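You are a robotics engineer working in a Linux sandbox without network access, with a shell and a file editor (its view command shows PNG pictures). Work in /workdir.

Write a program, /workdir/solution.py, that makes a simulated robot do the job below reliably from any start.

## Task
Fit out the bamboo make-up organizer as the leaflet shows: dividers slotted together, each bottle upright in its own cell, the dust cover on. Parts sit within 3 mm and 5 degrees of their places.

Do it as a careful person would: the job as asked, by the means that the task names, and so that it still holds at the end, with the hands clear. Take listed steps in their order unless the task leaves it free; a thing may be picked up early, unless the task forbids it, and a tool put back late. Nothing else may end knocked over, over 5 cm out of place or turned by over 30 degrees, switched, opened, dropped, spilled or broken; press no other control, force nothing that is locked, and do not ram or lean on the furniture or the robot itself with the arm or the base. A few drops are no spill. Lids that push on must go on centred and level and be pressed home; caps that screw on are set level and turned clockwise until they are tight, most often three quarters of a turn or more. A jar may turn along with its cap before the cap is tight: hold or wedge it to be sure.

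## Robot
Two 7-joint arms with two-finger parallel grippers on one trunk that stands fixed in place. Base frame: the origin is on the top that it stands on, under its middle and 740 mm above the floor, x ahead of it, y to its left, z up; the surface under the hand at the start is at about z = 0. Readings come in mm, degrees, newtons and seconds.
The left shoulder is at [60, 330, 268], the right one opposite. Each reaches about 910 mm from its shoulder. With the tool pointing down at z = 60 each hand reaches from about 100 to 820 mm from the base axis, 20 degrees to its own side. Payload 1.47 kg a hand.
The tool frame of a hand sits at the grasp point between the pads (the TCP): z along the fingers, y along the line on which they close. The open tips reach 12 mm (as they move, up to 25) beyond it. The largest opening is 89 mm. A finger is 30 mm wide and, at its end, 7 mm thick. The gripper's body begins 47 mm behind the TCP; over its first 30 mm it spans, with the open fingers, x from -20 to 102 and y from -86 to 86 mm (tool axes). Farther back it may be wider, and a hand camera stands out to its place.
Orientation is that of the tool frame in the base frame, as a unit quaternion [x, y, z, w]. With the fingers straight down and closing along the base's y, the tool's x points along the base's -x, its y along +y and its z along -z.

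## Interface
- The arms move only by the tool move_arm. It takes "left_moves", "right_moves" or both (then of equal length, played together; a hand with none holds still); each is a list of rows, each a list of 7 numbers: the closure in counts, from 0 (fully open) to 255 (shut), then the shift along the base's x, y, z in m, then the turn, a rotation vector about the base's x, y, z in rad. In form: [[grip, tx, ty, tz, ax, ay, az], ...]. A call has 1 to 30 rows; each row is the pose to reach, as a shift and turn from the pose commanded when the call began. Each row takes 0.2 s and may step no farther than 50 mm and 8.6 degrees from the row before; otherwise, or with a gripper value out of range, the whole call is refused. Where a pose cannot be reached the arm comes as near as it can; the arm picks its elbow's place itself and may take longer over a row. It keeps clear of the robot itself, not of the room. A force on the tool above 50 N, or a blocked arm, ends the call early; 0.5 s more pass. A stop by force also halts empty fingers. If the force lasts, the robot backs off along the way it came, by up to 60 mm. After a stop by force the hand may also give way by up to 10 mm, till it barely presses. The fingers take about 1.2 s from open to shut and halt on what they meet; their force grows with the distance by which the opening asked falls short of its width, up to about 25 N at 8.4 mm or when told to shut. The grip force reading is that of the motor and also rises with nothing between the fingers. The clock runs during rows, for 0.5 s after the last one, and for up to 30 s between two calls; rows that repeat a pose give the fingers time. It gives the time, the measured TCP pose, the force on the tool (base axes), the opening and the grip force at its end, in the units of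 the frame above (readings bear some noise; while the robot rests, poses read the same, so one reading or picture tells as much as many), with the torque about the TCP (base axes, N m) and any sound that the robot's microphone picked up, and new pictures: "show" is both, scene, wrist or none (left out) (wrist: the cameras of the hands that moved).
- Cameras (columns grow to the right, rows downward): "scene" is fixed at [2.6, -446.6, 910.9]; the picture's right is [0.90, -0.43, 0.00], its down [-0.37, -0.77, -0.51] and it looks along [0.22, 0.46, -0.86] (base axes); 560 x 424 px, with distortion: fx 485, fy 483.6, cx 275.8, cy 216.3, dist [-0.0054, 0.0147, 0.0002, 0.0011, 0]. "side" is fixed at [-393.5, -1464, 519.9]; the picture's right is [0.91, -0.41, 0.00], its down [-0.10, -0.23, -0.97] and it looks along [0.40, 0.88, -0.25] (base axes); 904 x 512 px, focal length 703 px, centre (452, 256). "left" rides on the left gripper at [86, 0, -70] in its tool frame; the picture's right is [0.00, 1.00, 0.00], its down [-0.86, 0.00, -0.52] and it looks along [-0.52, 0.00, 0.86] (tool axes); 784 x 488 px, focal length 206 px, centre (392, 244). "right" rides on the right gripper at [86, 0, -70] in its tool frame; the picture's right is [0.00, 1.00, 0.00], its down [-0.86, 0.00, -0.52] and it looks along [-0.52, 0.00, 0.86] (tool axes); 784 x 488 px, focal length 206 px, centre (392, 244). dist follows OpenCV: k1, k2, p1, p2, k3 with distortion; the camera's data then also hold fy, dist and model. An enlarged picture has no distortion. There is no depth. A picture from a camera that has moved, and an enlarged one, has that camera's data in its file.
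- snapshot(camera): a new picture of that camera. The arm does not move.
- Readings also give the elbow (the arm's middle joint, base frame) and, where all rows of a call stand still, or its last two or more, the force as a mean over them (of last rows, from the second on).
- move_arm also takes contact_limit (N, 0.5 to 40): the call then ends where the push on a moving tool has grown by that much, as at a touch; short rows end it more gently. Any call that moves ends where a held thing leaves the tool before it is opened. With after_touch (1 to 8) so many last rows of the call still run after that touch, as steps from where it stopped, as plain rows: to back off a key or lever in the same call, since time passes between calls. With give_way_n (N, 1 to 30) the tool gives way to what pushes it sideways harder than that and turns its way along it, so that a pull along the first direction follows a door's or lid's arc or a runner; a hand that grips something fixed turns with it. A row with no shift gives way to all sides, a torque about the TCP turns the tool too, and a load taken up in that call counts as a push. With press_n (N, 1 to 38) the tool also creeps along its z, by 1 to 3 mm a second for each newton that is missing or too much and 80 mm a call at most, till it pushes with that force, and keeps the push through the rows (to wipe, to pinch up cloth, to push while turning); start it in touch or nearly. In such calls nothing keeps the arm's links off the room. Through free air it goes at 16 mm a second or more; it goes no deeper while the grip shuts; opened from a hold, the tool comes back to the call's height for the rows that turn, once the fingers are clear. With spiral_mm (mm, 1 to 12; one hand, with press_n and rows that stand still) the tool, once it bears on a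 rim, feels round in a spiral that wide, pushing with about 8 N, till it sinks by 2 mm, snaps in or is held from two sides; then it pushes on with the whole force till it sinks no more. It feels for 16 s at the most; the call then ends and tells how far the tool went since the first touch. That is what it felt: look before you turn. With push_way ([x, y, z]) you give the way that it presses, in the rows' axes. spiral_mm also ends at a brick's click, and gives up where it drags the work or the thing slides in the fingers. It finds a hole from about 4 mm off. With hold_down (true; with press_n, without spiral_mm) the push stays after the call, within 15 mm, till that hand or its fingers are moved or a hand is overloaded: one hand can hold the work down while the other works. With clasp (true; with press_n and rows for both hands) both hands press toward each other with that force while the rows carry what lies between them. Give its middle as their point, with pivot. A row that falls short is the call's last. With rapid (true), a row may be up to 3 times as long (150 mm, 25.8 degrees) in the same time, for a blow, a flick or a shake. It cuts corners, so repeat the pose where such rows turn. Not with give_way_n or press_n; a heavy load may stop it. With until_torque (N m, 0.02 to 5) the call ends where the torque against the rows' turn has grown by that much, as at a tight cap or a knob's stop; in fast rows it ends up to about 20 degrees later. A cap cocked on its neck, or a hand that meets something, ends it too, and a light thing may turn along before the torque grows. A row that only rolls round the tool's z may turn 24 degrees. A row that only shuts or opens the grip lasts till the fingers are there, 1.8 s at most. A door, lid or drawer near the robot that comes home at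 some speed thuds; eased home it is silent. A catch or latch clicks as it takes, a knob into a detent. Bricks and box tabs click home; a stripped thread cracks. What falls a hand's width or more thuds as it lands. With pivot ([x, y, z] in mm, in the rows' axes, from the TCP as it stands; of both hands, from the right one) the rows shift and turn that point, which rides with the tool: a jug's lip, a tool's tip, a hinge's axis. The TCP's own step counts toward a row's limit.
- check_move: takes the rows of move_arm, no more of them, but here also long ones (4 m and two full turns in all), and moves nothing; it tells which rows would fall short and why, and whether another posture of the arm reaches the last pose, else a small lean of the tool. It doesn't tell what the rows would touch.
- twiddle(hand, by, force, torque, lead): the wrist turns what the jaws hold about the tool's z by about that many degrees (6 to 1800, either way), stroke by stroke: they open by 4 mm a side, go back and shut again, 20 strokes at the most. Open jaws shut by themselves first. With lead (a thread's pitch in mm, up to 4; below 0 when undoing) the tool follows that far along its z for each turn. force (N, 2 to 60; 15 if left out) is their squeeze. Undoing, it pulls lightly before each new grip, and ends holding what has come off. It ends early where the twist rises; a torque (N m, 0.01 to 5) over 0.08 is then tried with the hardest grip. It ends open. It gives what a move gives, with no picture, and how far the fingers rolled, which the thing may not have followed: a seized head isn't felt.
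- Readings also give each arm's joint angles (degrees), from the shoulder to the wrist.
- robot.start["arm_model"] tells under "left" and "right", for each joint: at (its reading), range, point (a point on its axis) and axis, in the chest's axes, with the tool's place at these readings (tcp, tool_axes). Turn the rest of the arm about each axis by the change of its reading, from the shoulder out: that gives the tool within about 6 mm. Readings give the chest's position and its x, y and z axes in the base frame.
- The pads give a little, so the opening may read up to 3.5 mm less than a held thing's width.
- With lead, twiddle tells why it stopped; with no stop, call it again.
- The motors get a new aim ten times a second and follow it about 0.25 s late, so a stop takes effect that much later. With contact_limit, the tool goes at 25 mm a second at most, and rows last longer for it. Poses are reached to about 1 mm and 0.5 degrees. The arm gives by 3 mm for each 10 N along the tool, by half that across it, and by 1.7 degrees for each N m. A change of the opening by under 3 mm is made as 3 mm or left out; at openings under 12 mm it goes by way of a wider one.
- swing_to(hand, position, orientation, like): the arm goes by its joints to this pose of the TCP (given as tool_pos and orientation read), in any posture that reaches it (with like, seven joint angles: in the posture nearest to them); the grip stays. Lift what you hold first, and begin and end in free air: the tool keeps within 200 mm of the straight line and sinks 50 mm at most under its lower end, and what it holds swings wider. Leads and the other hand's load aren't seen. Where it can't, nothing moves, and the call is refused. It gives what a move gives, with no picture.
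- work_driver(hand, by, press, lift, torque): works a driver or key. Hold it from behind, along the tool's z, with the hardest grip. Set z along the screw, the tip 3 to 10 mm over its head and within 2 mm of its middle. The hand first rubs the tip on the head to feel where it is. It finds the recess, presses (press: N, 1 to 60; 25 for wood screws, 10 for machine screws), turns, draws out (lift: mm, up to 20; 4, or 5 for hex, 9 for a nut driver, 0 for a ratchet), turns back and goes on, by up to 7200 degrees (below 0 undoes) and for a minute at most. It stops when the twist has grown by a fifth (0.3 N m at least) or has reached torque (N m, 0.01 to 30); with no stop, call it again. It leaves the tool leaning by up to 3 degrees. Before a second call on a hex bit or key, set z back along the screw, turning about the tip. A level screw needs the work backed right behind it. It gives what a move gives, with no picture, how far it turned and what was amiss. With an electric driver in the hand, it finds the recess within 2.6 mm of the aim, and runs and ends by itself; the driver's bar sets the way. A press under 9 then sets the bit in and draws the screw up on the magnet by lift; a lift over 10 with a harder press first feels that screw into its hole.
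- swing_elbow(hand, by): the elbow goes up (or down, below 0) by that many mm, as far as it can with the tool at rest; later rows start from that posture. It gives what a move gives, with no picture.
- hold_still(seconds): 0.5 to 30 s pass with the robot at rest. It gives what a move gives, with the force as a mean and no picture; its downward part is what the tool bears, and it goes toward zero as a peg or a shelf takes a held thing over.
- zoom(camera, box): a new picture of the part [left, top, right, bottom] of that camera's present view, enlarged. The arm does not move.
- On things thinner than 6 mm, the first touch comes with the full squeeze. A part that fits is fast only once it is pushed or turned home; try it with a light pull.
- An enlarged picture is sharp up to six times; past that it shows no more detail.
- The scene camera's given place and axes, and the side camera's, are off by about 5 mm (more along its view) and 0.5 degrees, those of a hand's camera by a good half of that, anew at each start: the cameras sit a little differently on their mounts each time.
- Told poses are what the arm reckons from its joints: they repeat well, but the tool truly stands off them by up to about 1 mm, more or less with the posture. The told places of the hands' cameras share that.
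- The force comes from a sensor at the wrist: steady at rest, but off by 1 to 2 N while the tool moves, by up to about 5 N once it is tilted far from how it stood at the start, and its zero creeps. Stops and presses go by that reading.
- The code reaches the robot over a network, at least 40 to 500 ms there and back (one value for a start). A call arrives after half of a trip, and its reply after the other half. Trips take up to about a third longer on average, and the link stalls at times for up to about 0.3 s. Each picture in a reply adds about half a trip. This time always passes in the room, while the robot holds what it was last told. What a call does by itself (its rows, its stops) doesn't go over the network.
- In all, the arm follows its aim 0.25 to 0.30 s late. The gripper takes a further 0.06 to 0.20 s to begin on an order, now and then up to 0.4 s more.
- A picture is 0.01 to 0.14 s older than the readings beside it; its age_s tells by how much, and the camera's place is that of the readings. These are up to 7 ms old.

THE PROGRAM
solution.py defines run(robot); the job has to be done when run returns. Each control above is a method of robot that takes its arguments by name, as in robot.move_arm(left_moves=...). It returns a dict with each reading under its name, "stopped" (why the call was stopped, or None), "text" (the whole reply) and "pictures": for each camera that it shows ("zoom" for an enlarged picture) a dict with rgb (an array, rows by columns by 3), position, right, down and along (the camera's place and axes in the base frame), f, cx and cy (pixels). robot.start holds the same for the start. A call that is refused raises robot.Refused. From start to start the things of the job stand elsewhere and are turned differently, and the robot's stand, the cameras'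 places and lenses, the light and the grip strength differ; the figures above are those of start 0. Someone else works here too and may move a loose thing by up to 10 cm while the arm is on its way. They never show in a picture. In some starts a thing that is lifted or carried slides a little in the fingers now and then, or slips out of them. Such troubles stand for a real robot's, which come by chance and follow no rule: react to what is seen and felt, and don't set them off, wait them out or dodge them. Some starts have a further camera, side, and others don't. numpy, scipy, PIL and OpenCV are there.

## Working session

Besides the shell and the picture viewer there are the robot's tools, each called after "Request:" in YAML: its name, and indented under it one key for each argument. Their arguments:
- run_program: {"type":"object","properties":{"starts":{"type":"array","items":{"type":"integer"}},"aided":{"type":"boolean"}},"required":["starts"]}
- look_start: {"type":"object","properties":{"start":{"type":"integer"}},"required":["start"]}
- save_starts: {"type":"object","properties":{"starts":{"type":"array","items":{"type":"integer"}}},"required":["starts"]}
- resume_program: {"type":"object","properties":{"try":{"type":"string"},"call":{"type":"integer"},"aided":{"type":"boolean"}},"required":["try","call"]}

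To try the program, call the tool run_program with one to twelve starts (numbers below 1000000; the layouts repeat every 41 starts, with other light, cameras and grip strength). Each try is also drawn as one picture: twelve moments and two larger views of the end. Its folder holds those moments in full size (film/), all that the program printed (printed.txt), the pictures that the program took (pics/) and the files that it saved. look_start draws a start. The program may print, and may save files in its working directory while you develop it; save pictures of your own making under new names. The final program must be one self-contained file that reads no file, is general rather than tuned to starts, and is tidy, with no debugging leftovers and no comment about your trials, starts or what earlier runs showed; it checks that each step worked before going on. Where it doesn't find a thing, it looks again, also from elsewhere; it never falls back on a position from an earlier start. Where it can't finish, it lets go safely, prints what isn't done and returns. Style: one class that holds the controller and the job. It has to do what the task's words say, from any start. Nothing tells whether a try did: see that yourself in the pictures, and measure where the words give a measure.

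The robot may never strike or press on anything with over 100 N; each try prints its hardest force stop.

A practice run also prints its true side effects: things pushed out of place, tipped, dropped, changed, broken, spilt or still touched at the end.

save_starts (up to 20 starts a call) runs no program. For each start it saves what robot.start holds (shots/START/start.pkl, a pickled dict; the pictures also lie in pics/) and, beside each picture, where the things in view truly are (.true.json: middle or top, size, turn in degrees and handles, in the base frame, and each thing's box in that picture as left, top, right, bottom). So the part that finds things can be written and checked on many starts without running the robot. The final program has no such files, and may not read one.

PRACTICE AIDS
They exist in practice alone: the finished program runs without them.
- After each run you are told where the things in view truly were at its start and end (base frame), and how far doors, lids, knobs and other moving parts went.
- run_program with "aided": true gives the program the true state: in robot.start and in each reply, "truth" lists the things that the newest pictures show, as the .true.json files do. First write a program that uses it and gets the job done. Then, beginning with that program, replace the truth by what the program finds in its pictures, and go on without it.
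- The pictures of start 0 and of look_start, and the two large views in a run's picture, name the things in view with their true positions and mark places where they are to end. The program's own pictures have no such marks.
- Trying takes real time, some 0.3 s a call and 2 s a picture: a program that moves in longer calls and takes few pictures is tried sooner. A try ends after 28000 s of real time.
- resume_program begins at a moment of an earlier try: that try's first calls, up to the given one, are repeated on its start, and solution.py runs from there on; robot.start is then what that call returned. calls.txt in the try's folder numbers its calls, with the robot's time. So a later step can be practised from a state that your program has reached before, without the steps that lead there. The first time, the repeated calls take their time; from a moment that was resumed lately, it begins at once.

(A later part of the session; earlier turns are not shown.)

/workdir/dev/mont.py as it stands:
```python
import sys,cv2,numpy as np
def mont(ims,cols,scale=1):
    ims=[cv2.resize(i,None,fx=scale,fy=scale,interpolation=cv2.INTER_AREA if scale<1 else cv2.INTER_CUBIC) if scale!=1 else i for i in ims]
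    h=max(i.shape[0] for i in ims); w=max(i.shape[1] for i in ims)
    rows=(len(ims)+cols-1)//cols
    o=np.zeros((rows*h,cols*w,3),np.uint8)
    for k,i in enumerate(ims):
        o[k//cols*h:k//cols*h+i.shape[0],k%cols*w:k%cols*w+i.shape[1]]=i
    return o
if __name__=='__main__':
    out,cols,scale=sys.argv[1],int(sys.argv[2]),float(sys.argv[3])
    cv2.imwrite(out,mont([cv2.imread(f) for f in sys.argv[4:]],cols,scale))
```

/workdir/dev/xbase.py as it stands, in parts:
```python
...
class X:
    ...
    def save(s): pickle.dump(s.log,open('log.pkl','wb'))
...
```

View /tmp/m1.png

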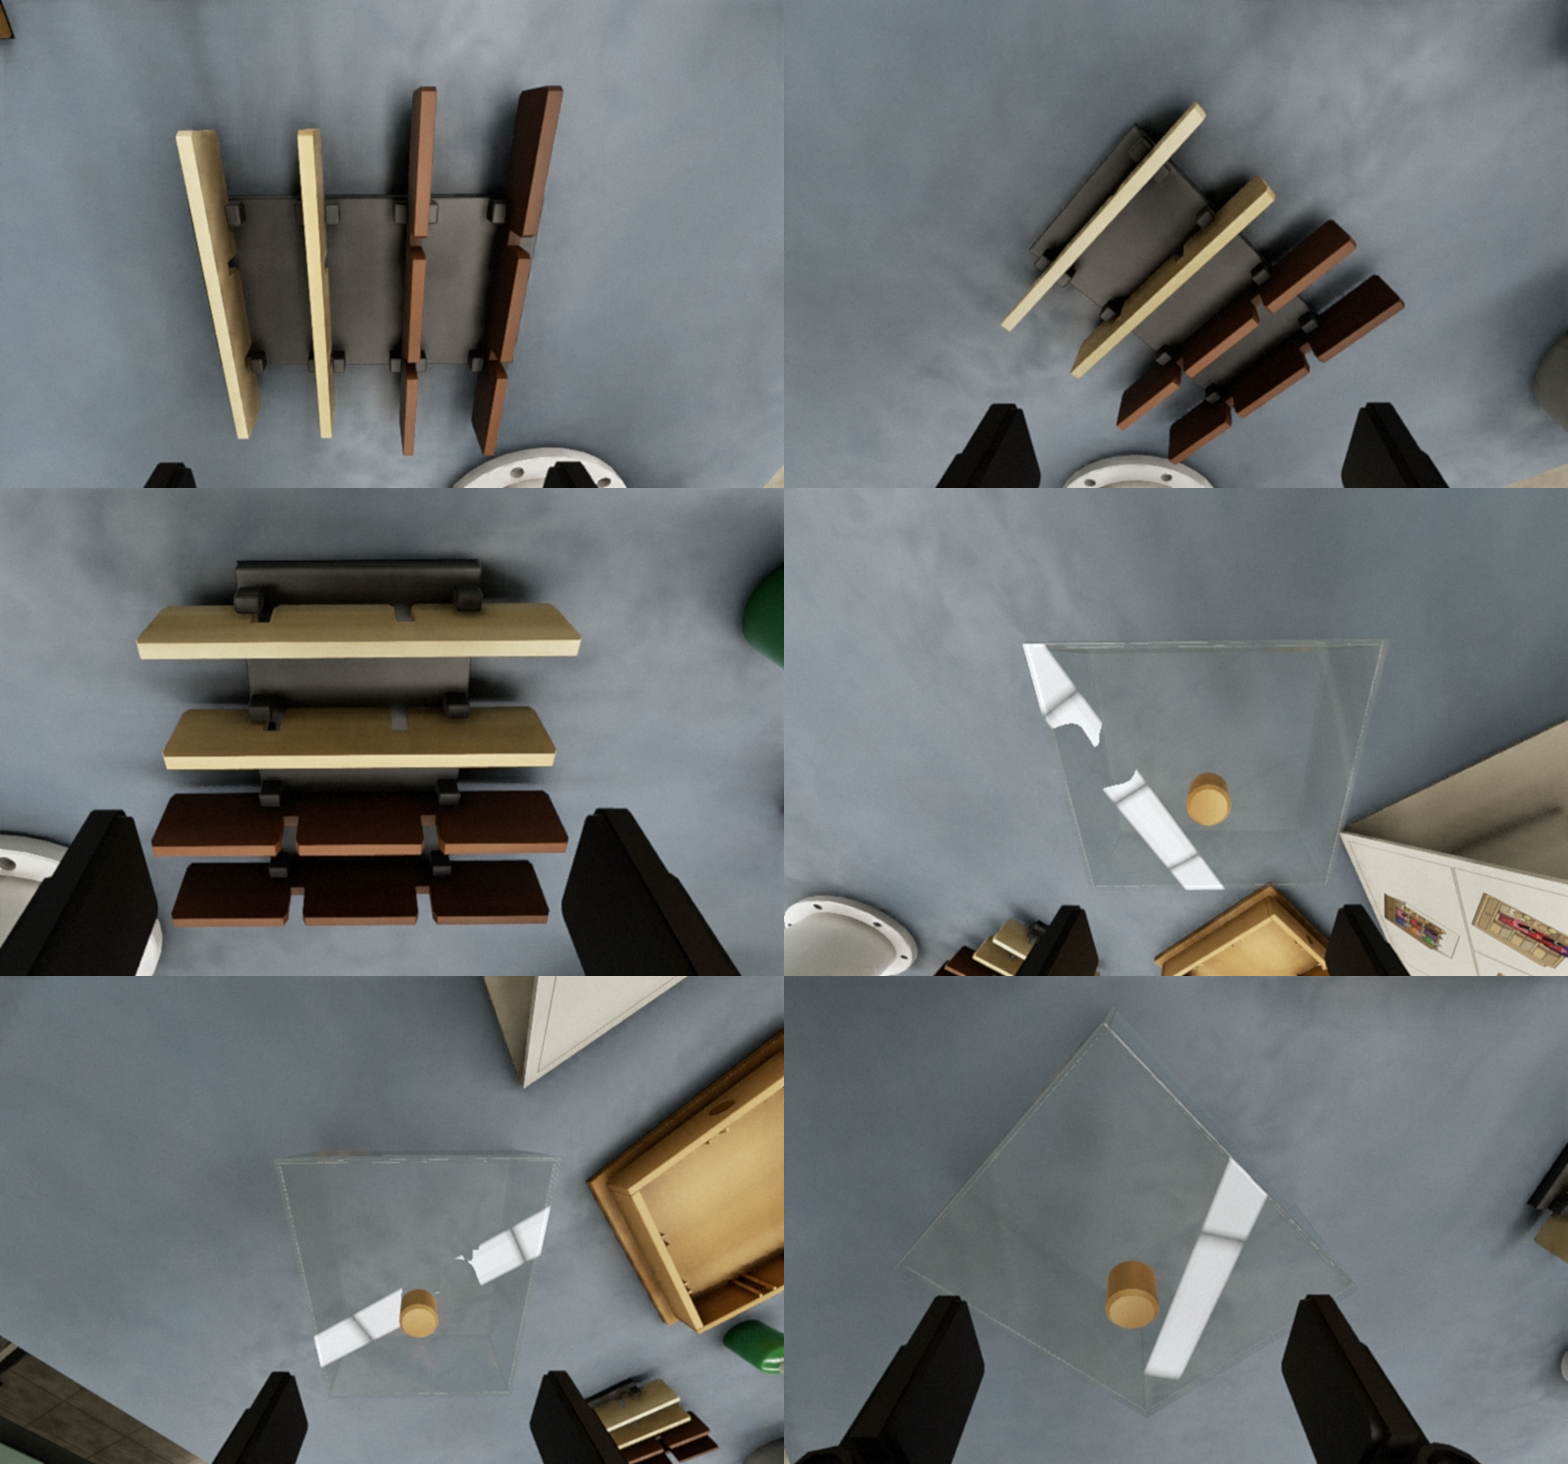

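View /tmp/m3.png

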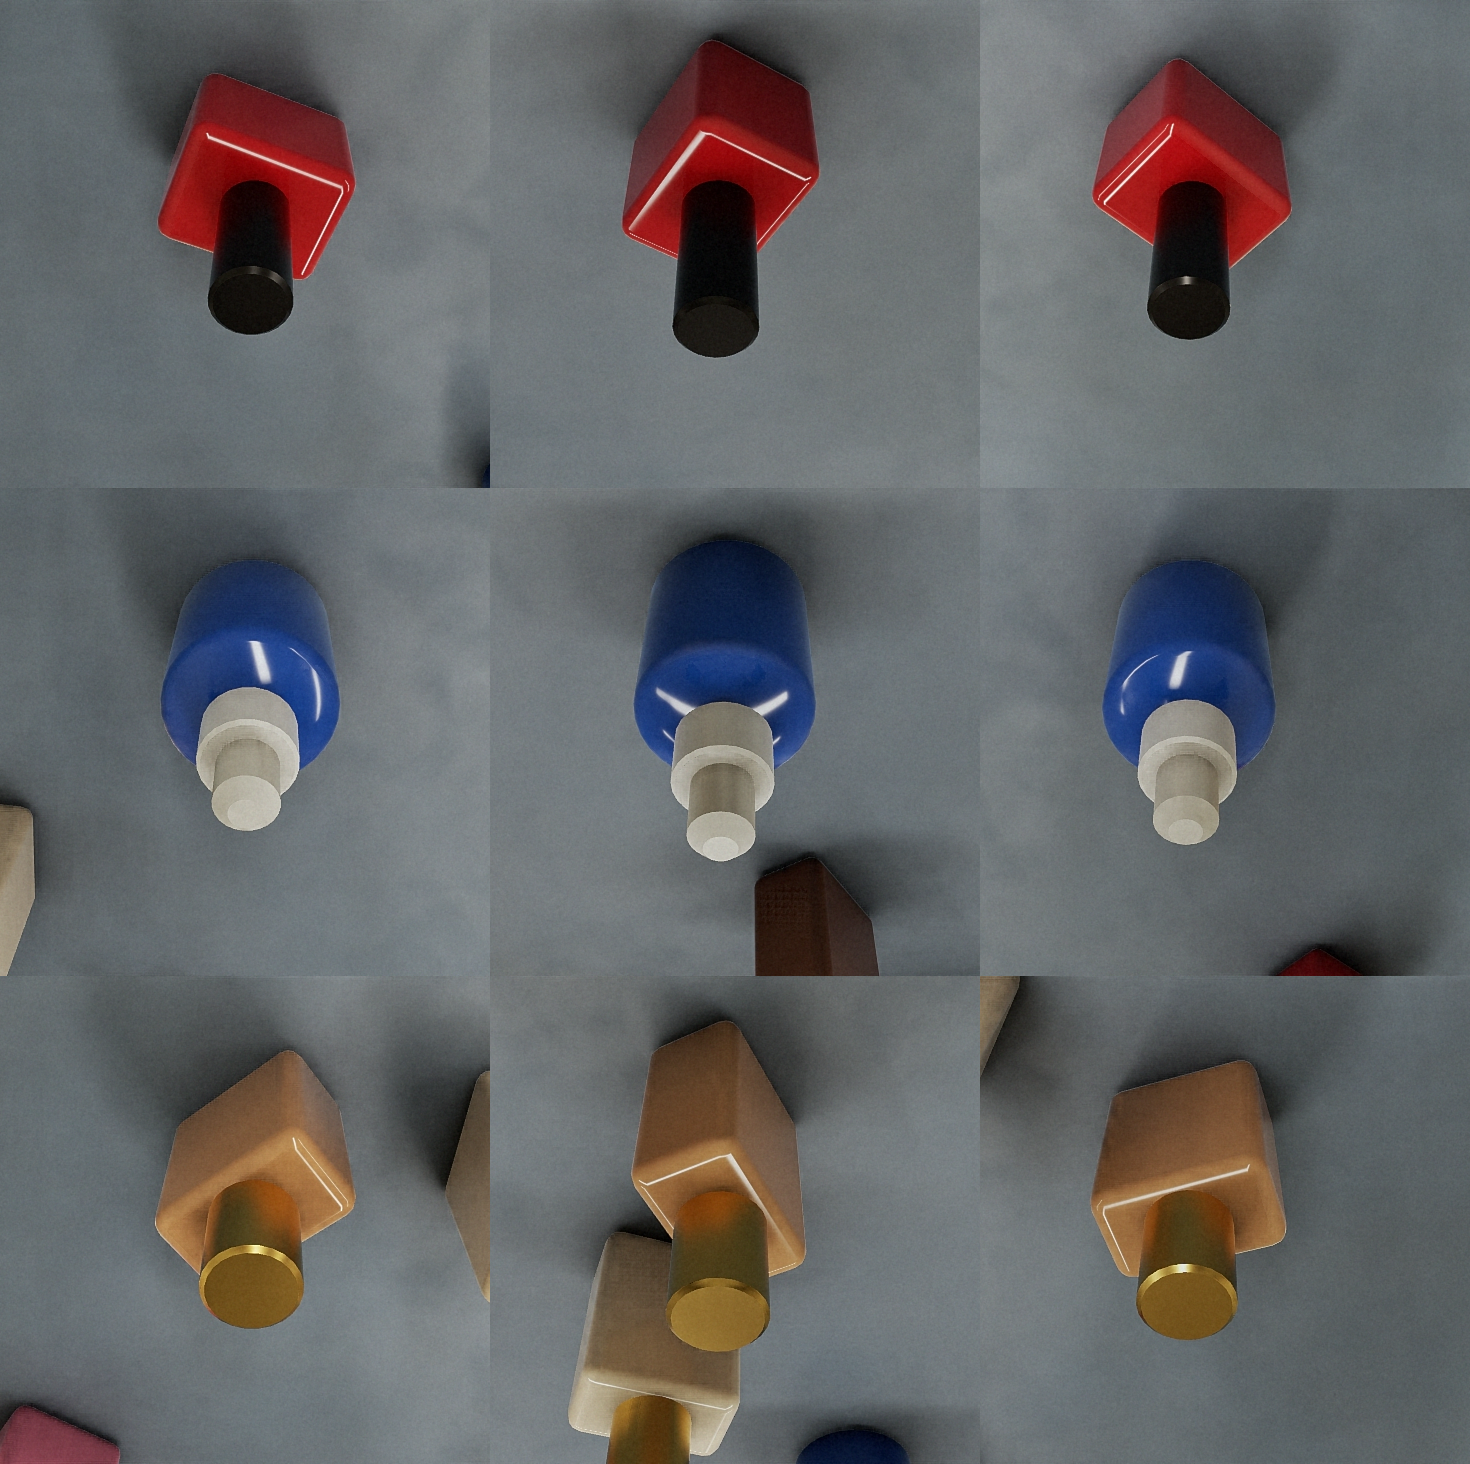

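```bash
cd /workdir
python3 - <<'E'
import pickle,numpy as np
from scipy.spatial.transform import Rotation as Rot
np.set_printoptions(precision=3,suppress=True,linewidth=150)
L=pickle.load(open('runs/006_start0/log.pkl','rb'))
for v in L[:7]+L[20:24]:
    h=v['cam']; r=v['reading']; p=np.array(r[h+'_tool_pos']); R=Rot.from_quat(r[h+'_orientation']).as_matrix()
    A=np.array([v['right'],v['down'],v['along']])
    print(h,R.T@(v['position']-p),(A@R)[2],(A@R)[0])
o=[]
for i in range(40):
    s=pickle.load(open(f'shots/{i}/start.pkl','rb'))
    for h in('left','right'):
        v=s['pictures'][h]; p=np.array(s[h+'_tool_pos']); R=Rot.from_quat(s[h+'_orientation']).as_matrix()
        o.append([*R.T@(v['position']-p),*(R.T@v['along'])])
o=np.array(o); print(o.mean(0),o.std(0)); print(np.degrees(np.arctan2(-o[:,3],o[:,5])).mean())
print(L[0]['reading'].keys()); print(L[0]['reading']['text'])
E
```

```text
left [ 86.213  -0.067 -70.176] [-0.519 -0.     0.855] [-0.001  1.     0.   ]
left [ 86.245  -0.006 -70.445] [-0.517 -0.001  0.856] [0.002 1.    0.002]
left [ 86.419  -0.117 -69.986] [-0.517 -0.     0.856] [-0.001  1.    -0.   ]
left [ 86.352   0.035 -70.076] [-0.518  0.001  0.855] [-0.001  1.    -0.001]
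left [ 86.526   0.094 -70.317] [-0.52  -0.002  0.854] [-0.001  1.     0.001]
left [ 86.049   0.204 -70.548] [-0.516 -0.002  0.857] [0.    1.    0.003]
left [ 86.105   0.287 -70.448] [-0.516 -0.002  0.857] [-0.     1.     0.003]
right [ 86.254  -0.357 -69.432] [-0.518  0.001  0.855] [0.003 1.    0.001]
right [ 86.625   0.364 -69.146] [-0.517 -0.002  0.856] [0.001 1.    0.003]
right [ 86.023   0.376 -69.185] [-0.517 -0.002  0.856] [-0.     1.     0.002]
right [ 86.485   0.014 -69.311] [-0.519  0.001  0.855] [ 0.001  1.    -0.001]
[ 86.264  -0.015 -69.702  -0.517  -0.      0.856] [0.29  0.259 0.677 0.001 0.001 0.001]
31.138617851867373
dict_keys(['stopped', 'text', 'time_s', 'left_tool_pos', 'left_orientation', 'left_contact_force', 'left_moment', 'left_opening', 'left_gripper_force', 'left_joint angles', 'left_elbow', 'right_tool_pos', 'right_orientation', 'right_contact_force', 'right_moment', 'right_opening', 'right_gripper_force', 'right_joint angles', 'right_elbow', "left joints allow a turn about the tool's z of", 'chest position', 'chest axes', 'truth'])
time_s: 11.5
left_tool_pos: [435.5, 72.7, 149.8]
left_orientation: [0.772, -0.635, 0.001, -0.001]
left_contact_force: [-0.2, -0.3, -0.2]
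left_moment: [0.05, -0.04, 0.0]
left_opening: 88.8
left_gripper_force: 0.1
left_joint angles: [29.7, 2.9, 4.8, 127.3, -0.5, 49.8, -44.1]
left_elbow: [116.0, 293.1, 558.1]
right_tool_pos: [299.1, -550.2, 299.5]
right_orientation: [0.709, -0.705, 0.0, 0.0]
right_contact_force: [0.3, 0.1, -0.1]
right_moment: [-0.01, 0.05, 0.0]
right_opening: 88.8
right_gripper_force: 0.0
right_joint angles: [-5.9, -35.2, -28.0, 132.5, -16.0, 79.8, 63.3]
right_elbow: [-73.2, -340.9, 534.0]
left joints allow a turn about the tool's z of: [130.0, -220.0]
chest position: [0.1, -0.0, 268.1]
chest axes: [[1.0, 0.0, 0.0], [0.0, 1.0, 0.0], [0.0, 0.0, 1.0]]
```

```bash
cd /workdir; cat > dev/geo.py <<'E'
"""offline geometry measurement"""
import pickle,numpy as np,cv2
from scipy.spatial.transform import Rotation as Rot
from scipy.spatial import ConvexHull
from scipy.optimize import least_squares
from scipy import ndimage as ndi
np.set_printoptions(precision=2,suppress=True,linewidth=150)
def cam(v,he,src='cam'):
    A=np.array([v['right'],v['down'],v['along']]); U,_,Vt=np.linalg.svd(A); A=U@Vt; C=np.array(v['position'])
    if src=='tool':
        h=v['cam']; r=v['reading']; p=np.array(r[h+'_tool_pos']); R=Rot.from_quat(r[h+'_orientation']).as_matrix()
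        s,c=np.sin(np.radians(31.14)),np.cos(np.radians(31.14))
        C=p+R@[86.26,0,-69.7]; A=np.array([[0,1,0],[-c,0,-s],[-s,0,c]])@R.T
    return C+A.T@he[:3], Rot.from_rotvec(np.radians(he[3:6])).as_matrix()@A
def proj(v,CA,P):
    q=(P-CA[0])@CA[1].T
    return np.stack([v['cx']+v['f']*q[...,0]/q[...,2],v['cy']+v['f']*q[...,1]/q[...,2]],-1)
def place(P,p):
    return P@Rot.from_euler('z',p[3],degrees=True).as_matrix().T+p[:3]
def snap(v,uv,n,R):
    im=v.setdefault('im',cv2.GaussianBlur(v['rgb'].astype(np.float32),(0,0),0.8))
    s=np.arange(-R-1,R+1.01,.25); t=np.stack([-n[:,1],n[:,0]],1)
    pr=0
    for k in(-2,-1,0,1,2):
        xy=(uv[:,None]+s[None,:,None]*n[:,None]+k*t[:,None]-PIX).astype(np.float32)
        pr=pr+cv2.remap(im,xy[...,0],xy[...,1],cv2.INTER_CUBIC,borderMode=cv2.BORDER_REPLICATE)/5
    g=np.linalg.norm(pr[:,4:]-pr[:,:-4],axis=2); s=s[2:-2]
    k=np.clip((g*np.exp(-.5*(s/R)**2))[:,1:-1].argmax(1)+1,1,len(s)-2); i=np.arange(len(k))
    a,b,c=g[i,k-1],g[i,k],g[i,k+1]
    off=s[k]+.25*np.clip(.5*(a-c)/np.minimum(a-2*b+c,-1e-6),-1,1)
    return off,b
PIX=0.5
def rect(a,b,z,n=24,m=.06):
    t=np.linspace(-1+m,1-m,n); P=[];T=[]
    for s in(-1,1):
        P+=[np.c_[t*a,np.full(n,s*b),np.full(n,z)],np.c_[np.full(n,s*a),t*b,np.full(n,z)]]
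        T+=[np.tile([1,0,0],(n,1)),np.tile([0,1,0],(n,1))]
    return np.vstack(P),np.vstack(T)
def ortho(v,CA,pose,z,ext,s=6,plane='z'):
    a=np.arange(ext[0],ext[1],1/s); b=np.arange(ext[3],ext[2],-1/s); Aa,Bb=np.meshgrid(a,b); Z=np.full_like(Aa,z)
    P={'z':np.stack([Aa,Bb,Z],-1),'y':np.stack([Aa,Z,Bb],-1),'x':np.stack([Z,Aa,Bb],-1)}[plane]
    uv=(proj(v,CA,place(P,pose))-PIX).astype(np.float32)
    o=cv2.remap(v['rgb'],uv[...,0],uv[...,1],cv2.INTER_CUBIC)[...,::-1].copy()
    st=5 if s<14 else 2
    for g in np.arange(np.ceil(ext[0]/st)*st,ext[1],st):
        x=int(round((g-ext[0])*s)); cv2.line(o,(x,0),(x,6),(0,255,255)); 
        if g%(2*st)==0: cv2.putText(o,'%d'%g,(x-8,18),0,.35,(0,255,255)); o[::6,min(x,o.shape[1]-1)]=(0,255,255)
    for g in np.arange(np.ceil(ext[2]/st)*st,ext[3],st):
        y=int(round((ext[3]-g)*s)); cv2.line(o,(0,y),(6,y),(0,255,255))
        if g%(2*st)==0: cv2.putText(o,'%d'%g,(8,y+4),0,.35,(0,255,255)); o[min(y,o.shape[0]-1),::6]=(0,255,255)
    return o
E
cat > dev/g1.py <<'E'
from geo import *
import geo
L=pickle.load(open('../runs/006_start0/log.pkl','rb'))
V=L[:6]
for src in('cam','tool'):
  for pix in (0.5,0):
    geo.PIX=pix
    x=np.r_[439,53,101,np.zeros(6),71,83,65,77,1.]
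    def model(x):
        a,ta=rect(x[9],x[10],38); b,tb=rect(x[11],x[12],38); return np.vstack([a,b]),np.vstack([ta,tb])
    def pr(v,x,P):
        v2=dict(v,f=v['f']*x[13]); return proj(v2,cam(v,x[3:9],src),place(P,np.r_[x[:2],0,x[2]]))
    for R in(8,6,4,3,2,2):
        P,T=model(x); obs=[]
        for v in V:
            uv=pr(v,x,P); t=pr(v,x,P+T)-uv; n=np.c_[-t[:,1],t[:,0]]/np.linalg.norm(t,axis=1)[:,None]
            off,g=snap(v,uv,n,R); obs.append((uv+n*off[:,None],n,g>4))
        def res(x):
            P,_=model(x)
            return np.concatenate([((pr(v,x,P)-o)*n).sum(1)*w for v,(o,n,w) in zip(V,obs)]+[(x[13:]-1)*1e4,x[3:6]*.1,(x[9:13]-[71,83,65,77])*(10 if R>3 else .1)])
        x=least_squares(res,x,loss='cauchy',f_scale=R/4).x
    r=res(x); print(src,pix,x,np.median(np.abs(r)))
    if src=='cam' and pix==.5: np.save('/tmp/x.npy',x)
E
cd dev; python3 g1.py
```

```text
cam 0.5 [438.64  53.6  100.69  -1.29  -0.56   1.28   0.02  -0.34  -0.3   70.54  82.53  64.75  76.82   1.  ] 0.21383945946972327
cam 0 [438.64  53.6  100.67  -1.13  -0.44   1.24   0.05  -0.36  -0.32  70.53  82.52  64.75  76.81   1.  ] 0.22042315548438274
tool 0.5 [438.7   53.27 100.73  -0.92  -0.69   0.47   0.18  -0.23  -0.22  70.66  82.65  64.85  76.91   1.  ] 0.18435439003074133
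tool 0 [438.7   53.27 100.71  -0.77  -0.55   0.44   0.21  -0.26  -0.24  70.65  82.64  64.85  76.9    1.  ] 0.18228919354335152
```

```bash
cd /workdir/dev; cat > g2.py <<'E'
from geo import *
from mont import mont
L=pickle.load(open('../runs/006_start0/log.pkl','rb'))
V=L[:6]
a,ta=rect(70.9,82.9,38); b,tb=rect(65.1,77.1,38); P=np.vstack([a,b]);T=np.vstack([ta,tb])
x=np.r_[439,53,0,101,np.zeros(6)]
def solve(V,x,pr,prior):
    for R in(6,4,3,2,2):
        obs=[]
        for v in V:
            uv=pr(v,x,P); t=pr(v,x,P+T)-uv; n=np.c_[-t[:,1],t[:,0]]/np.linalg.norm(t,axis=1)[:,None]
            off,g=snap(v,uv,n,R); obs.append((uv+n*off[:,None],n,g>4))
        res=lambda x:np.concatenate([((pr(v,x,P)-o)*n).sum(1)*w for v,(o,n,w) in zip(V,obs)]+[prior(x)])
        x=least_squares(res,x,loss='cauchy',f_scale=R/4).x
    return x,np.median(np.abs(res(x)))
for src in('cam','tool'):
    x,r=solve(V,x,lambda v,x,P:proj(v,cam(v,x[4:],src),place(P,x[:4])),lambda x:x[4:7]*.05)
    print(src,x,r)
    for v in V:
        y,r=solve([v],x[:4],lambda v,y,P:proj(v,cam(v,x[4:],src),place(P,y)),lambda y:y*0)
        print('  ',y-x[:4],r); v['pose']=y
np.save('/tmp/he.npy',x[4:])
he=x[4:]
ims=[ortho(V[1],cam(V[1],he,'tool'),V[1]['pose'],77,(-70,70,0,42),11,'y'),
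ortho(V[1],cam(V[1],he,'tool'),V[1]['pose'],73.5,(-70,70,0,42),11,'y'),
ortho(V[1],cam(V[1],he,'tool'),V[1]['pose'],32,(-70,70,-90,-66),11,'z'),
ortho(V[0],cam(V[0],he,'tool'),V[0]['pose'],65,(-70,70,0,42),11,'x')]
cv2.imwrite('/tmp/m1.png',np.vstack(ims))
E
python3 g2.py
```

```text
cam [438.62  53.58  22.18 100.72  -1.25  11.05 -18.53   0.01  -0.33  -0.27] 0.2169121452594858
   [ 0.06 -0.02  0.01 -0.02] 0.17385433493959646
   [ 0.1   0.05 -0.    0.03] 0.1717108865701683
   [ 0.1  -0.02 -0.37 -0.01] 0.2129685684873694
   [-0.22  0.   -0.1   0.02] 0.187519824780071
   [-0.05  0.04  0.04 -0.03] 0.14617055281725105
   [-0.25 -0.42 -0.17  0.03] 0.2029471680275476
tool [438.69  53.27   5.08 100.72  -1.05   2.02  -4.45   0.18  -0.26  -0.24] 0.20078634773283585
   [ 0.04 -0.04 -0.03  0.  ] 0.16698006178553537
   [ 0.05  0.07 -0.12 -0.08] 0.19115011264496928
   [ 0.01 -0.04  0.01  0.05] 0.19071944743729574
   [-0.12  0.05  0.06  0.05] 0.1663273766685831
   [-0.16  0.1  -0.24  0.02] 0.14819404456563373
   [-0.11 -0.08  0.03 -0.03] 0.19134440072160153
```

View /tmp/m1.png

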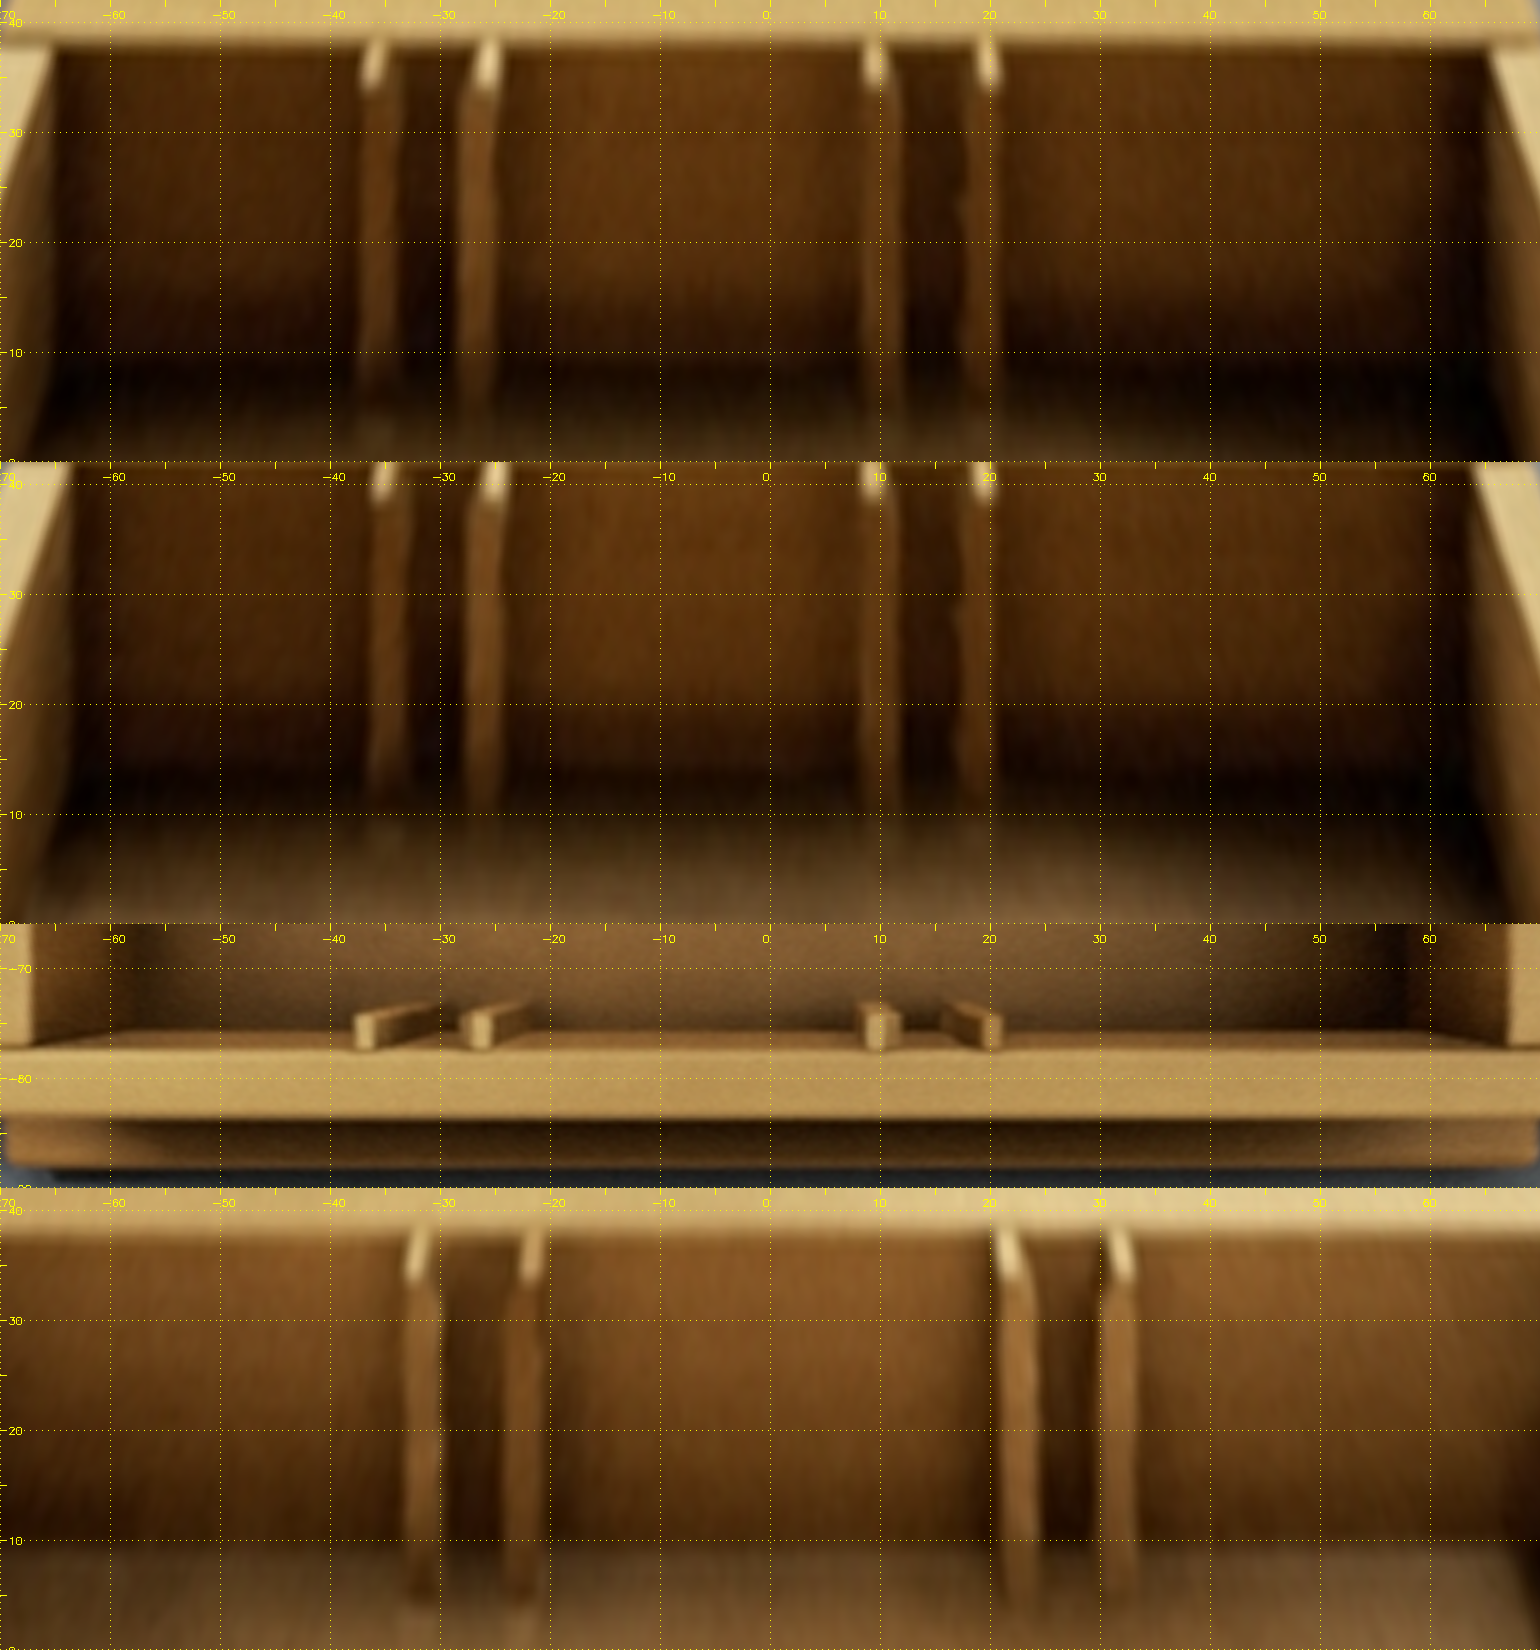

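```bash
cd /workdir/dev; cat > g3.py <<'E'
from geo import *
from mont import mont
L=pickle.load(open('../runs/006_start0/log.pkl','rb'))
def rbox(a,b,h,r):
    d=[[np.cos(p)*np.cos(t),np.cos(p)*np.sin(t),np.sin(p)] for p in np.linspace(0,np.pi/2,4) for t in np.linspace(0,np.pi/2,4)]
    d=np.unique(np.round(d,6),axis=0)
    return np.vstack([(np.array([a-r,b-r,h/2-r])+r*d)*[i,j,k]+[0,0,h/2] for i in(-1,1) for j in(-1,1) for k in(-1,1)])
def lathe(pr,n=40):
    t=np.arange(n)*2*np.pi/n
    return np.vstack([np.c_[r*np.cos(t),r*np.sin(t),np.full(n,z)] for r,z in pr])
shapes={'red':(lambda d:[rbox(d[0],d[1],d[2],d[3]),lathe([(d[4],d[2]),(d[4],d[5]-1),(d[4]-1,d[5])])],[15.5,19.5,40,2.5,7.5,70]),
'beige':(lambda d:[rbox(d[0],d[1],d[2],d[3]),lathe([(d[4],d[2]),(d[4],d[5]-1),(d[4]-1,d[5])])],[12,19.5,52,2.5,9,74]),
'blue':(lambda d:[lathe([(d[0]-2,0),(d[0],2),(d[0],d[1]),(d[0]-3,d[1]+4),(d[2],d[3])]),lathe([(d[2],d[3]),(d[2],d[4])]),lathe([(d[5],d[4]),(d[5],d[6]),(3,d[7])])],[19.5,42,10,50,61,6,74,77])}
names=['red','blue','beige']; V={n:[v for v in L if v['tag']==n] for n in names}
x=np.r_[np.zeros(6),358,-398,-121,285,-257,0,439,-215,117]; idx={}
for n in names: idx[n]=slice(len(x),len(x)+len(shapes[n][1])); x=np.r_[x,shapes[n][1]]
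x0=x.copy()
def pose(x,k): return np.r_[x[6+3*k:8+3*k],0,x[8+3*k]]
def contour(v,x,k,n):
    CA=cam(v,x[:6],'tool'); out=[]; parts=shapes[n][0](x[idx[n]]); uvs=[proj(v,CA,place(p,pose(x,k))) for p in parts]
    hs=[cv2.convexHull(u.astype(np.float32),returnPoints=False)[:,0] for u in uvs]
    for m,(u,h) in enumerate(zip(uvs,hs)):
        I=[];
        cl=np.r_[0,np.cumsum(np.linalg.norm(u[np.roll(h,-1)]-u[h],axis=1))]
        for s in np.arange(2,cl[-1],5):
            e=np.searchsorted(cl,s)-1; i,j=h[e],h[(e+1)%len(h)]; t=(s-cl[e])/(cl[e+1]-cl[e]); q=u[i]*(1-t)+u[j]*t
            if any(cv2.pointPolygonTest(uvs[o][hs[o]].astype(np.float32),tuple(map(float,q)),True)>-4 for o in range(m+1,len(parts))): continue
            I.append((i,j,t))
        I=np.array(I); out.append((I[:,0].astype(int),I[:,1].astype(int),I[:,2:]))
    return out
def pts(v,x,k,n,c):
    CA=cam(v,x[:6],'tool'); parts=shapes[n][0](x[idx[n]]); U=[];T=[]
    for p,(i,j,t) in zip(parts,c):
        u=proj(v,CA,place(p,pose(x,k))); U.append(u[i]*(1-t)+u[j]*t); T.append(u[j]-u[i])
    return np.vstack(U),np.vstack(T)
for R in(16,12,8,6,4,3,3):
    obs=[]
    for k,n in enumerate(names):
        for v in V[n]:
            c=contour(v,x,k,n); uv,t=pts(v,x,k,n,c); nn=np.c_[-t[:,1],t[:,0]]/np.linalg.norm(t,axis=1)[:,None]
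            off,g=snap(v,uv,nn,R); obs.append((v,k,n,c,uv+nn*off[:,None],nn))
    w=np.r_[np.ones(6)*.3,np.ones(9)*.5,np.ones(len(x)-15)*(3 if R>10 else .3)]
    for n in names: w[idx[n].stop-1]=5
    res=lambda x:np.concatenate([((pts(v,x,k,n,c)[0]-o)*nn).sum(1) for v,k,n,c,o,nn in obs]+[(x-x0)*w])
    x=least_squares(res,x,loss='cauchy',f_scale=R/3,max_nfev=8).x
print(x[:6],x[6:15],np.median(np.abs(res(x))))
for n in names: print(n,x[idx[n]])
ims=[]
for v,k,n,c,o,nn in obs[1::3]:
    im=cv2.resize(v['rgb'][...,::-1],None,fx=2,fy=2)
    for u in pts(v,x,k,n,c)[0]: cv2.circle(im,(int(u[0]*2),int(u[1]*2)),1,(0,255,0),-1)
    ims.append(im[60:800,530:1030])
he=np.r_[-.9,-.7,.2,.18,-.24,-.23]
v=L[15]; CA=cam(v,he,'tool')
o=[ortho(v,CA,np.r_[253,195,0,-81],2.5,(-70,70,0,42),10.7,'y'),ortho(v,CA,np.r_[174,182,0,-81],2.5,(-80,80,0,42),9.4,'y')]
cv2.imwrite('/tmp/m1.png',np.vstack([mont(ims,3)[:,:1490]]+[a[:,:1490] for a in o]))
E
python3 g3.py
```

```text
[4.05 0.34 0.19 0.14 0.37 0.09] [ 357.72 -397.83 -121.7   284.98 -257.55    0.61  438.67 -215.11  116.25] 0.324277855544158
red [15.34 19.26 36.18  4.23  7.84 70.05]
blue [19.21 40.75  9.9  48.91 61.8   6.13 74.01 77.03]
beige [11.71 19.25 50.    3.55  9.44 73.8 ]
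```

View /tmp/m1.png

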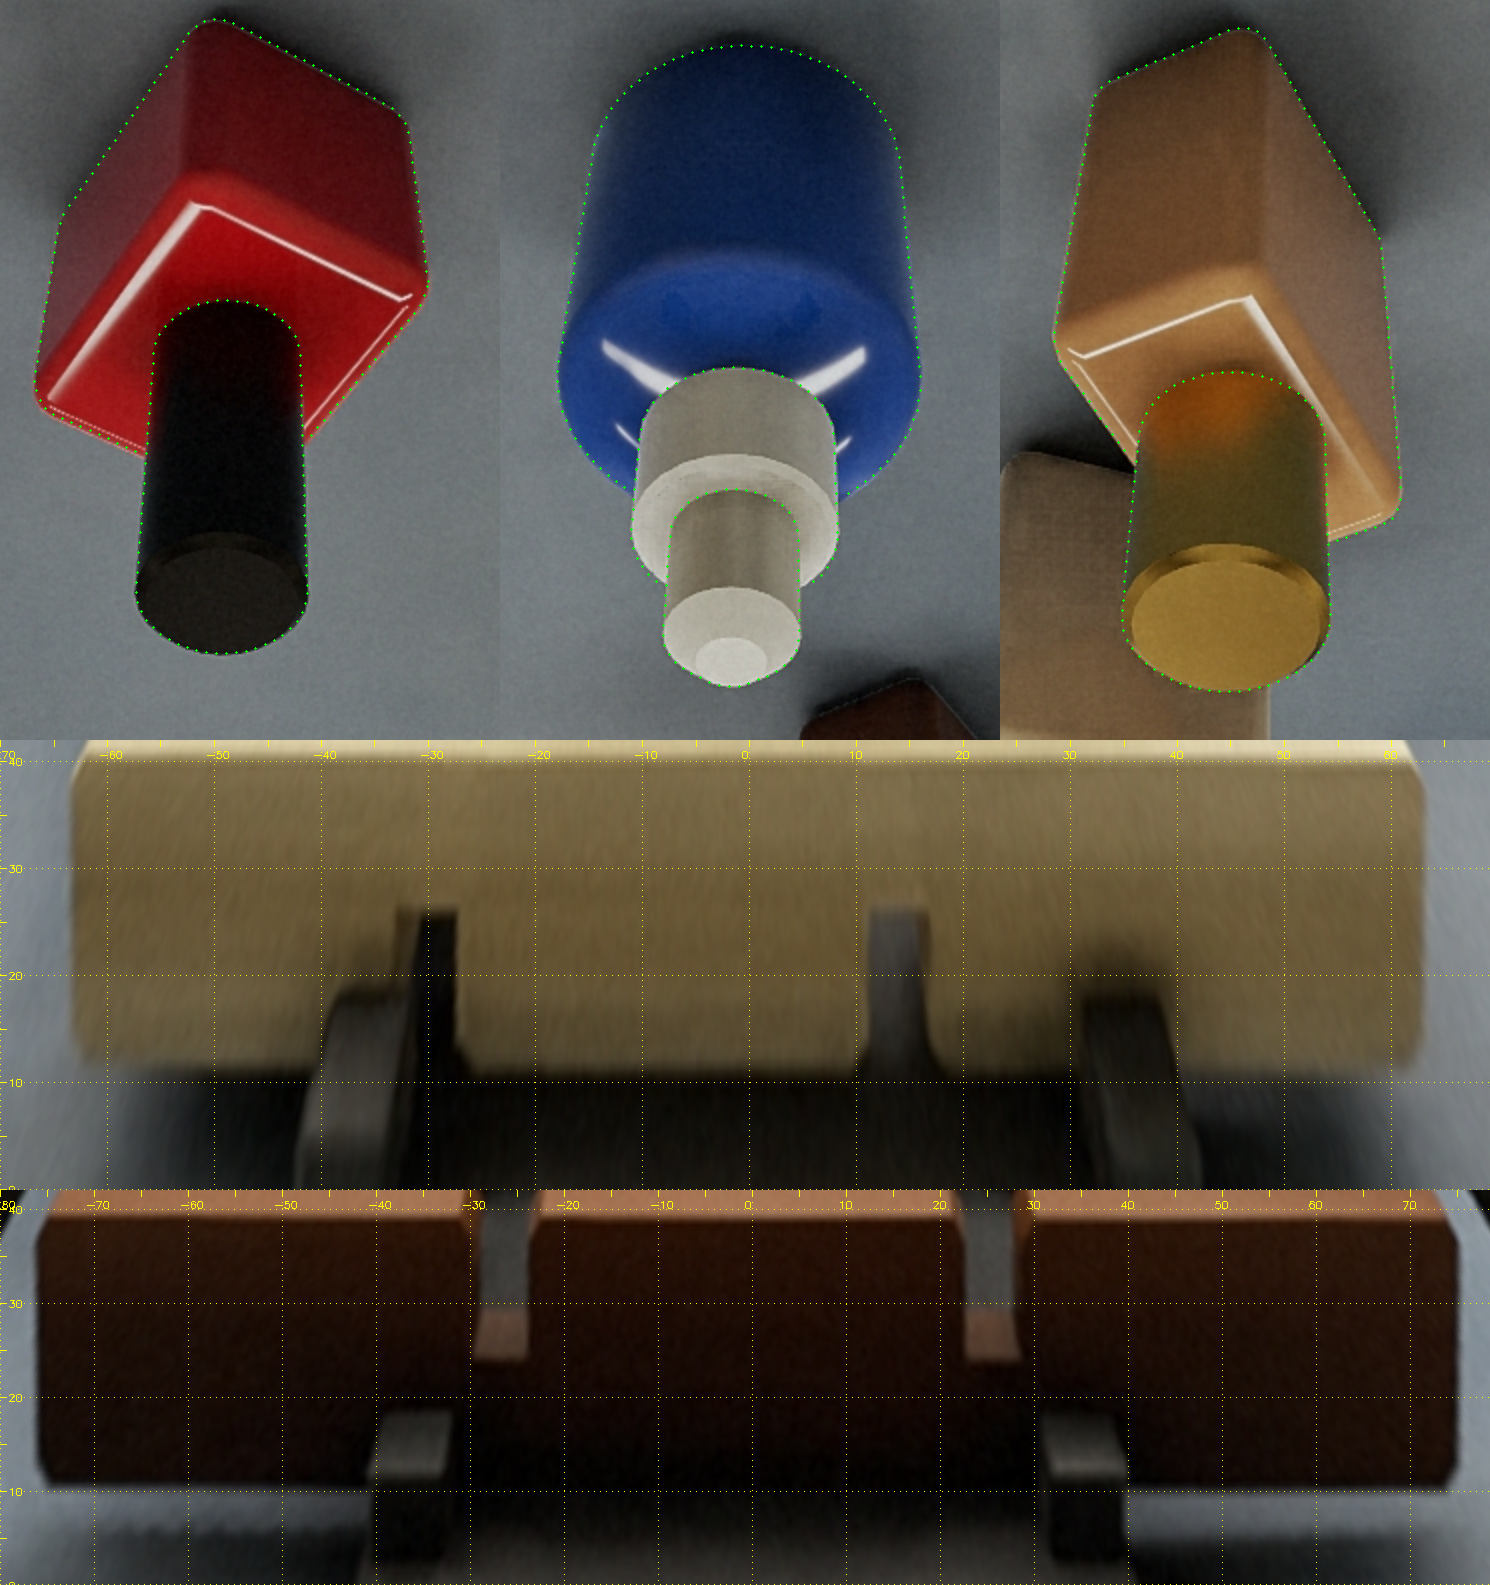

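```bash
cd /workdir/dev; cat > g4.py <<'E'
from geo import *
from mont import mont
L=pickle.load(open('../runs/006_start0/log.pkl','rb'))
he=np.r_[-.9,-.7,.2,.18,-.24,-.23]
ims=[]
for i in(17,19):
    v=L[i]; CA=cam(v,he,'tool'); v=dict(v); v['rgb']=np.clip((v['rgb'].astype(float)-80)*3,0,255).astype(np.uint8)
    ims.append(ortho(v,CA,np.r_[527,297,0,59],89,(-92,92,-97,97),4.2,'z'))
cv2.imwrite('/tmp/m1.png',mont(ims,2))
# knob
def lathe(pr,n=40):
    t=np.arange(n)*2*np.pi/n
    return np.vstack([np.c_[r*np.cos(t),r*np.sin(t),np.full(n,z)] for r,z in pr])
C=[]
for i in(17,18,19):
    v=L[i]; r=v['rgb'].astype(float); m=((r[...,0]-r[...,2])>30).astype(np.uint8); n,lab=cv2.connectedComponents(m)
    u=proj(v,cam(v,he,'tool'),np.array([527,297,100.])); m=(lab==lab[int(u[1]),int(u[0])]).astype(np.uint8)
    c=cv2.findContours(m,cv2.RETR_EXTERNAL,cv2.CHAIN_APPROX_NONE)[0][0][:,0]+.5; C.append((v,c))
def res(x):
    o=[]
    for v,c in C:
        P=lathe([(x[2],x[3]),(x[2],x[4]-1.5),(x[2]-1.5,x[4])])+[x[0],x[1],0]; e=ConvexHull(proj(v,cam(v,he,'tool'),P)).equations
        o.append((c@e[:,:2].T+e[:,2]).max(1)+.5)
    return np.concatenate(o)
print(least_squares(res,[527,297,10,90,109]).x)
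# finger tips: lowest row of dark pixels -> z at x=15
for i in(6,7,9,11):
    v=L[i]; g=v['rgb'].astype(float).mean(2); op=v['reading']['left_opening']
    row=[y for y in range(240,330) if (g[y,280:510]<28).sum()>10 and (np.abs(v['rgb'][y,280:510].astype(float)[:,0]-v['rgb'][y,280:510][:,2])[g[y,280:510]<28]<12).sum()>10][0]
    a=np.radians(31.14+.18)+np.arctan((row-244)/206.4); print(op,row,'tip z',(86.9-15)/np.tan(a)-69.2)
E
python3 g4.py
```

```text
[526.62 296.89  11.95  87.92 109.48]
88.8 285 tip z 9.113539867249216
46.8 274 tip z 17.74318033250158
15.9 272 tip z 19.445008031717293
0.0 275 tip z 16.908568360895615
```

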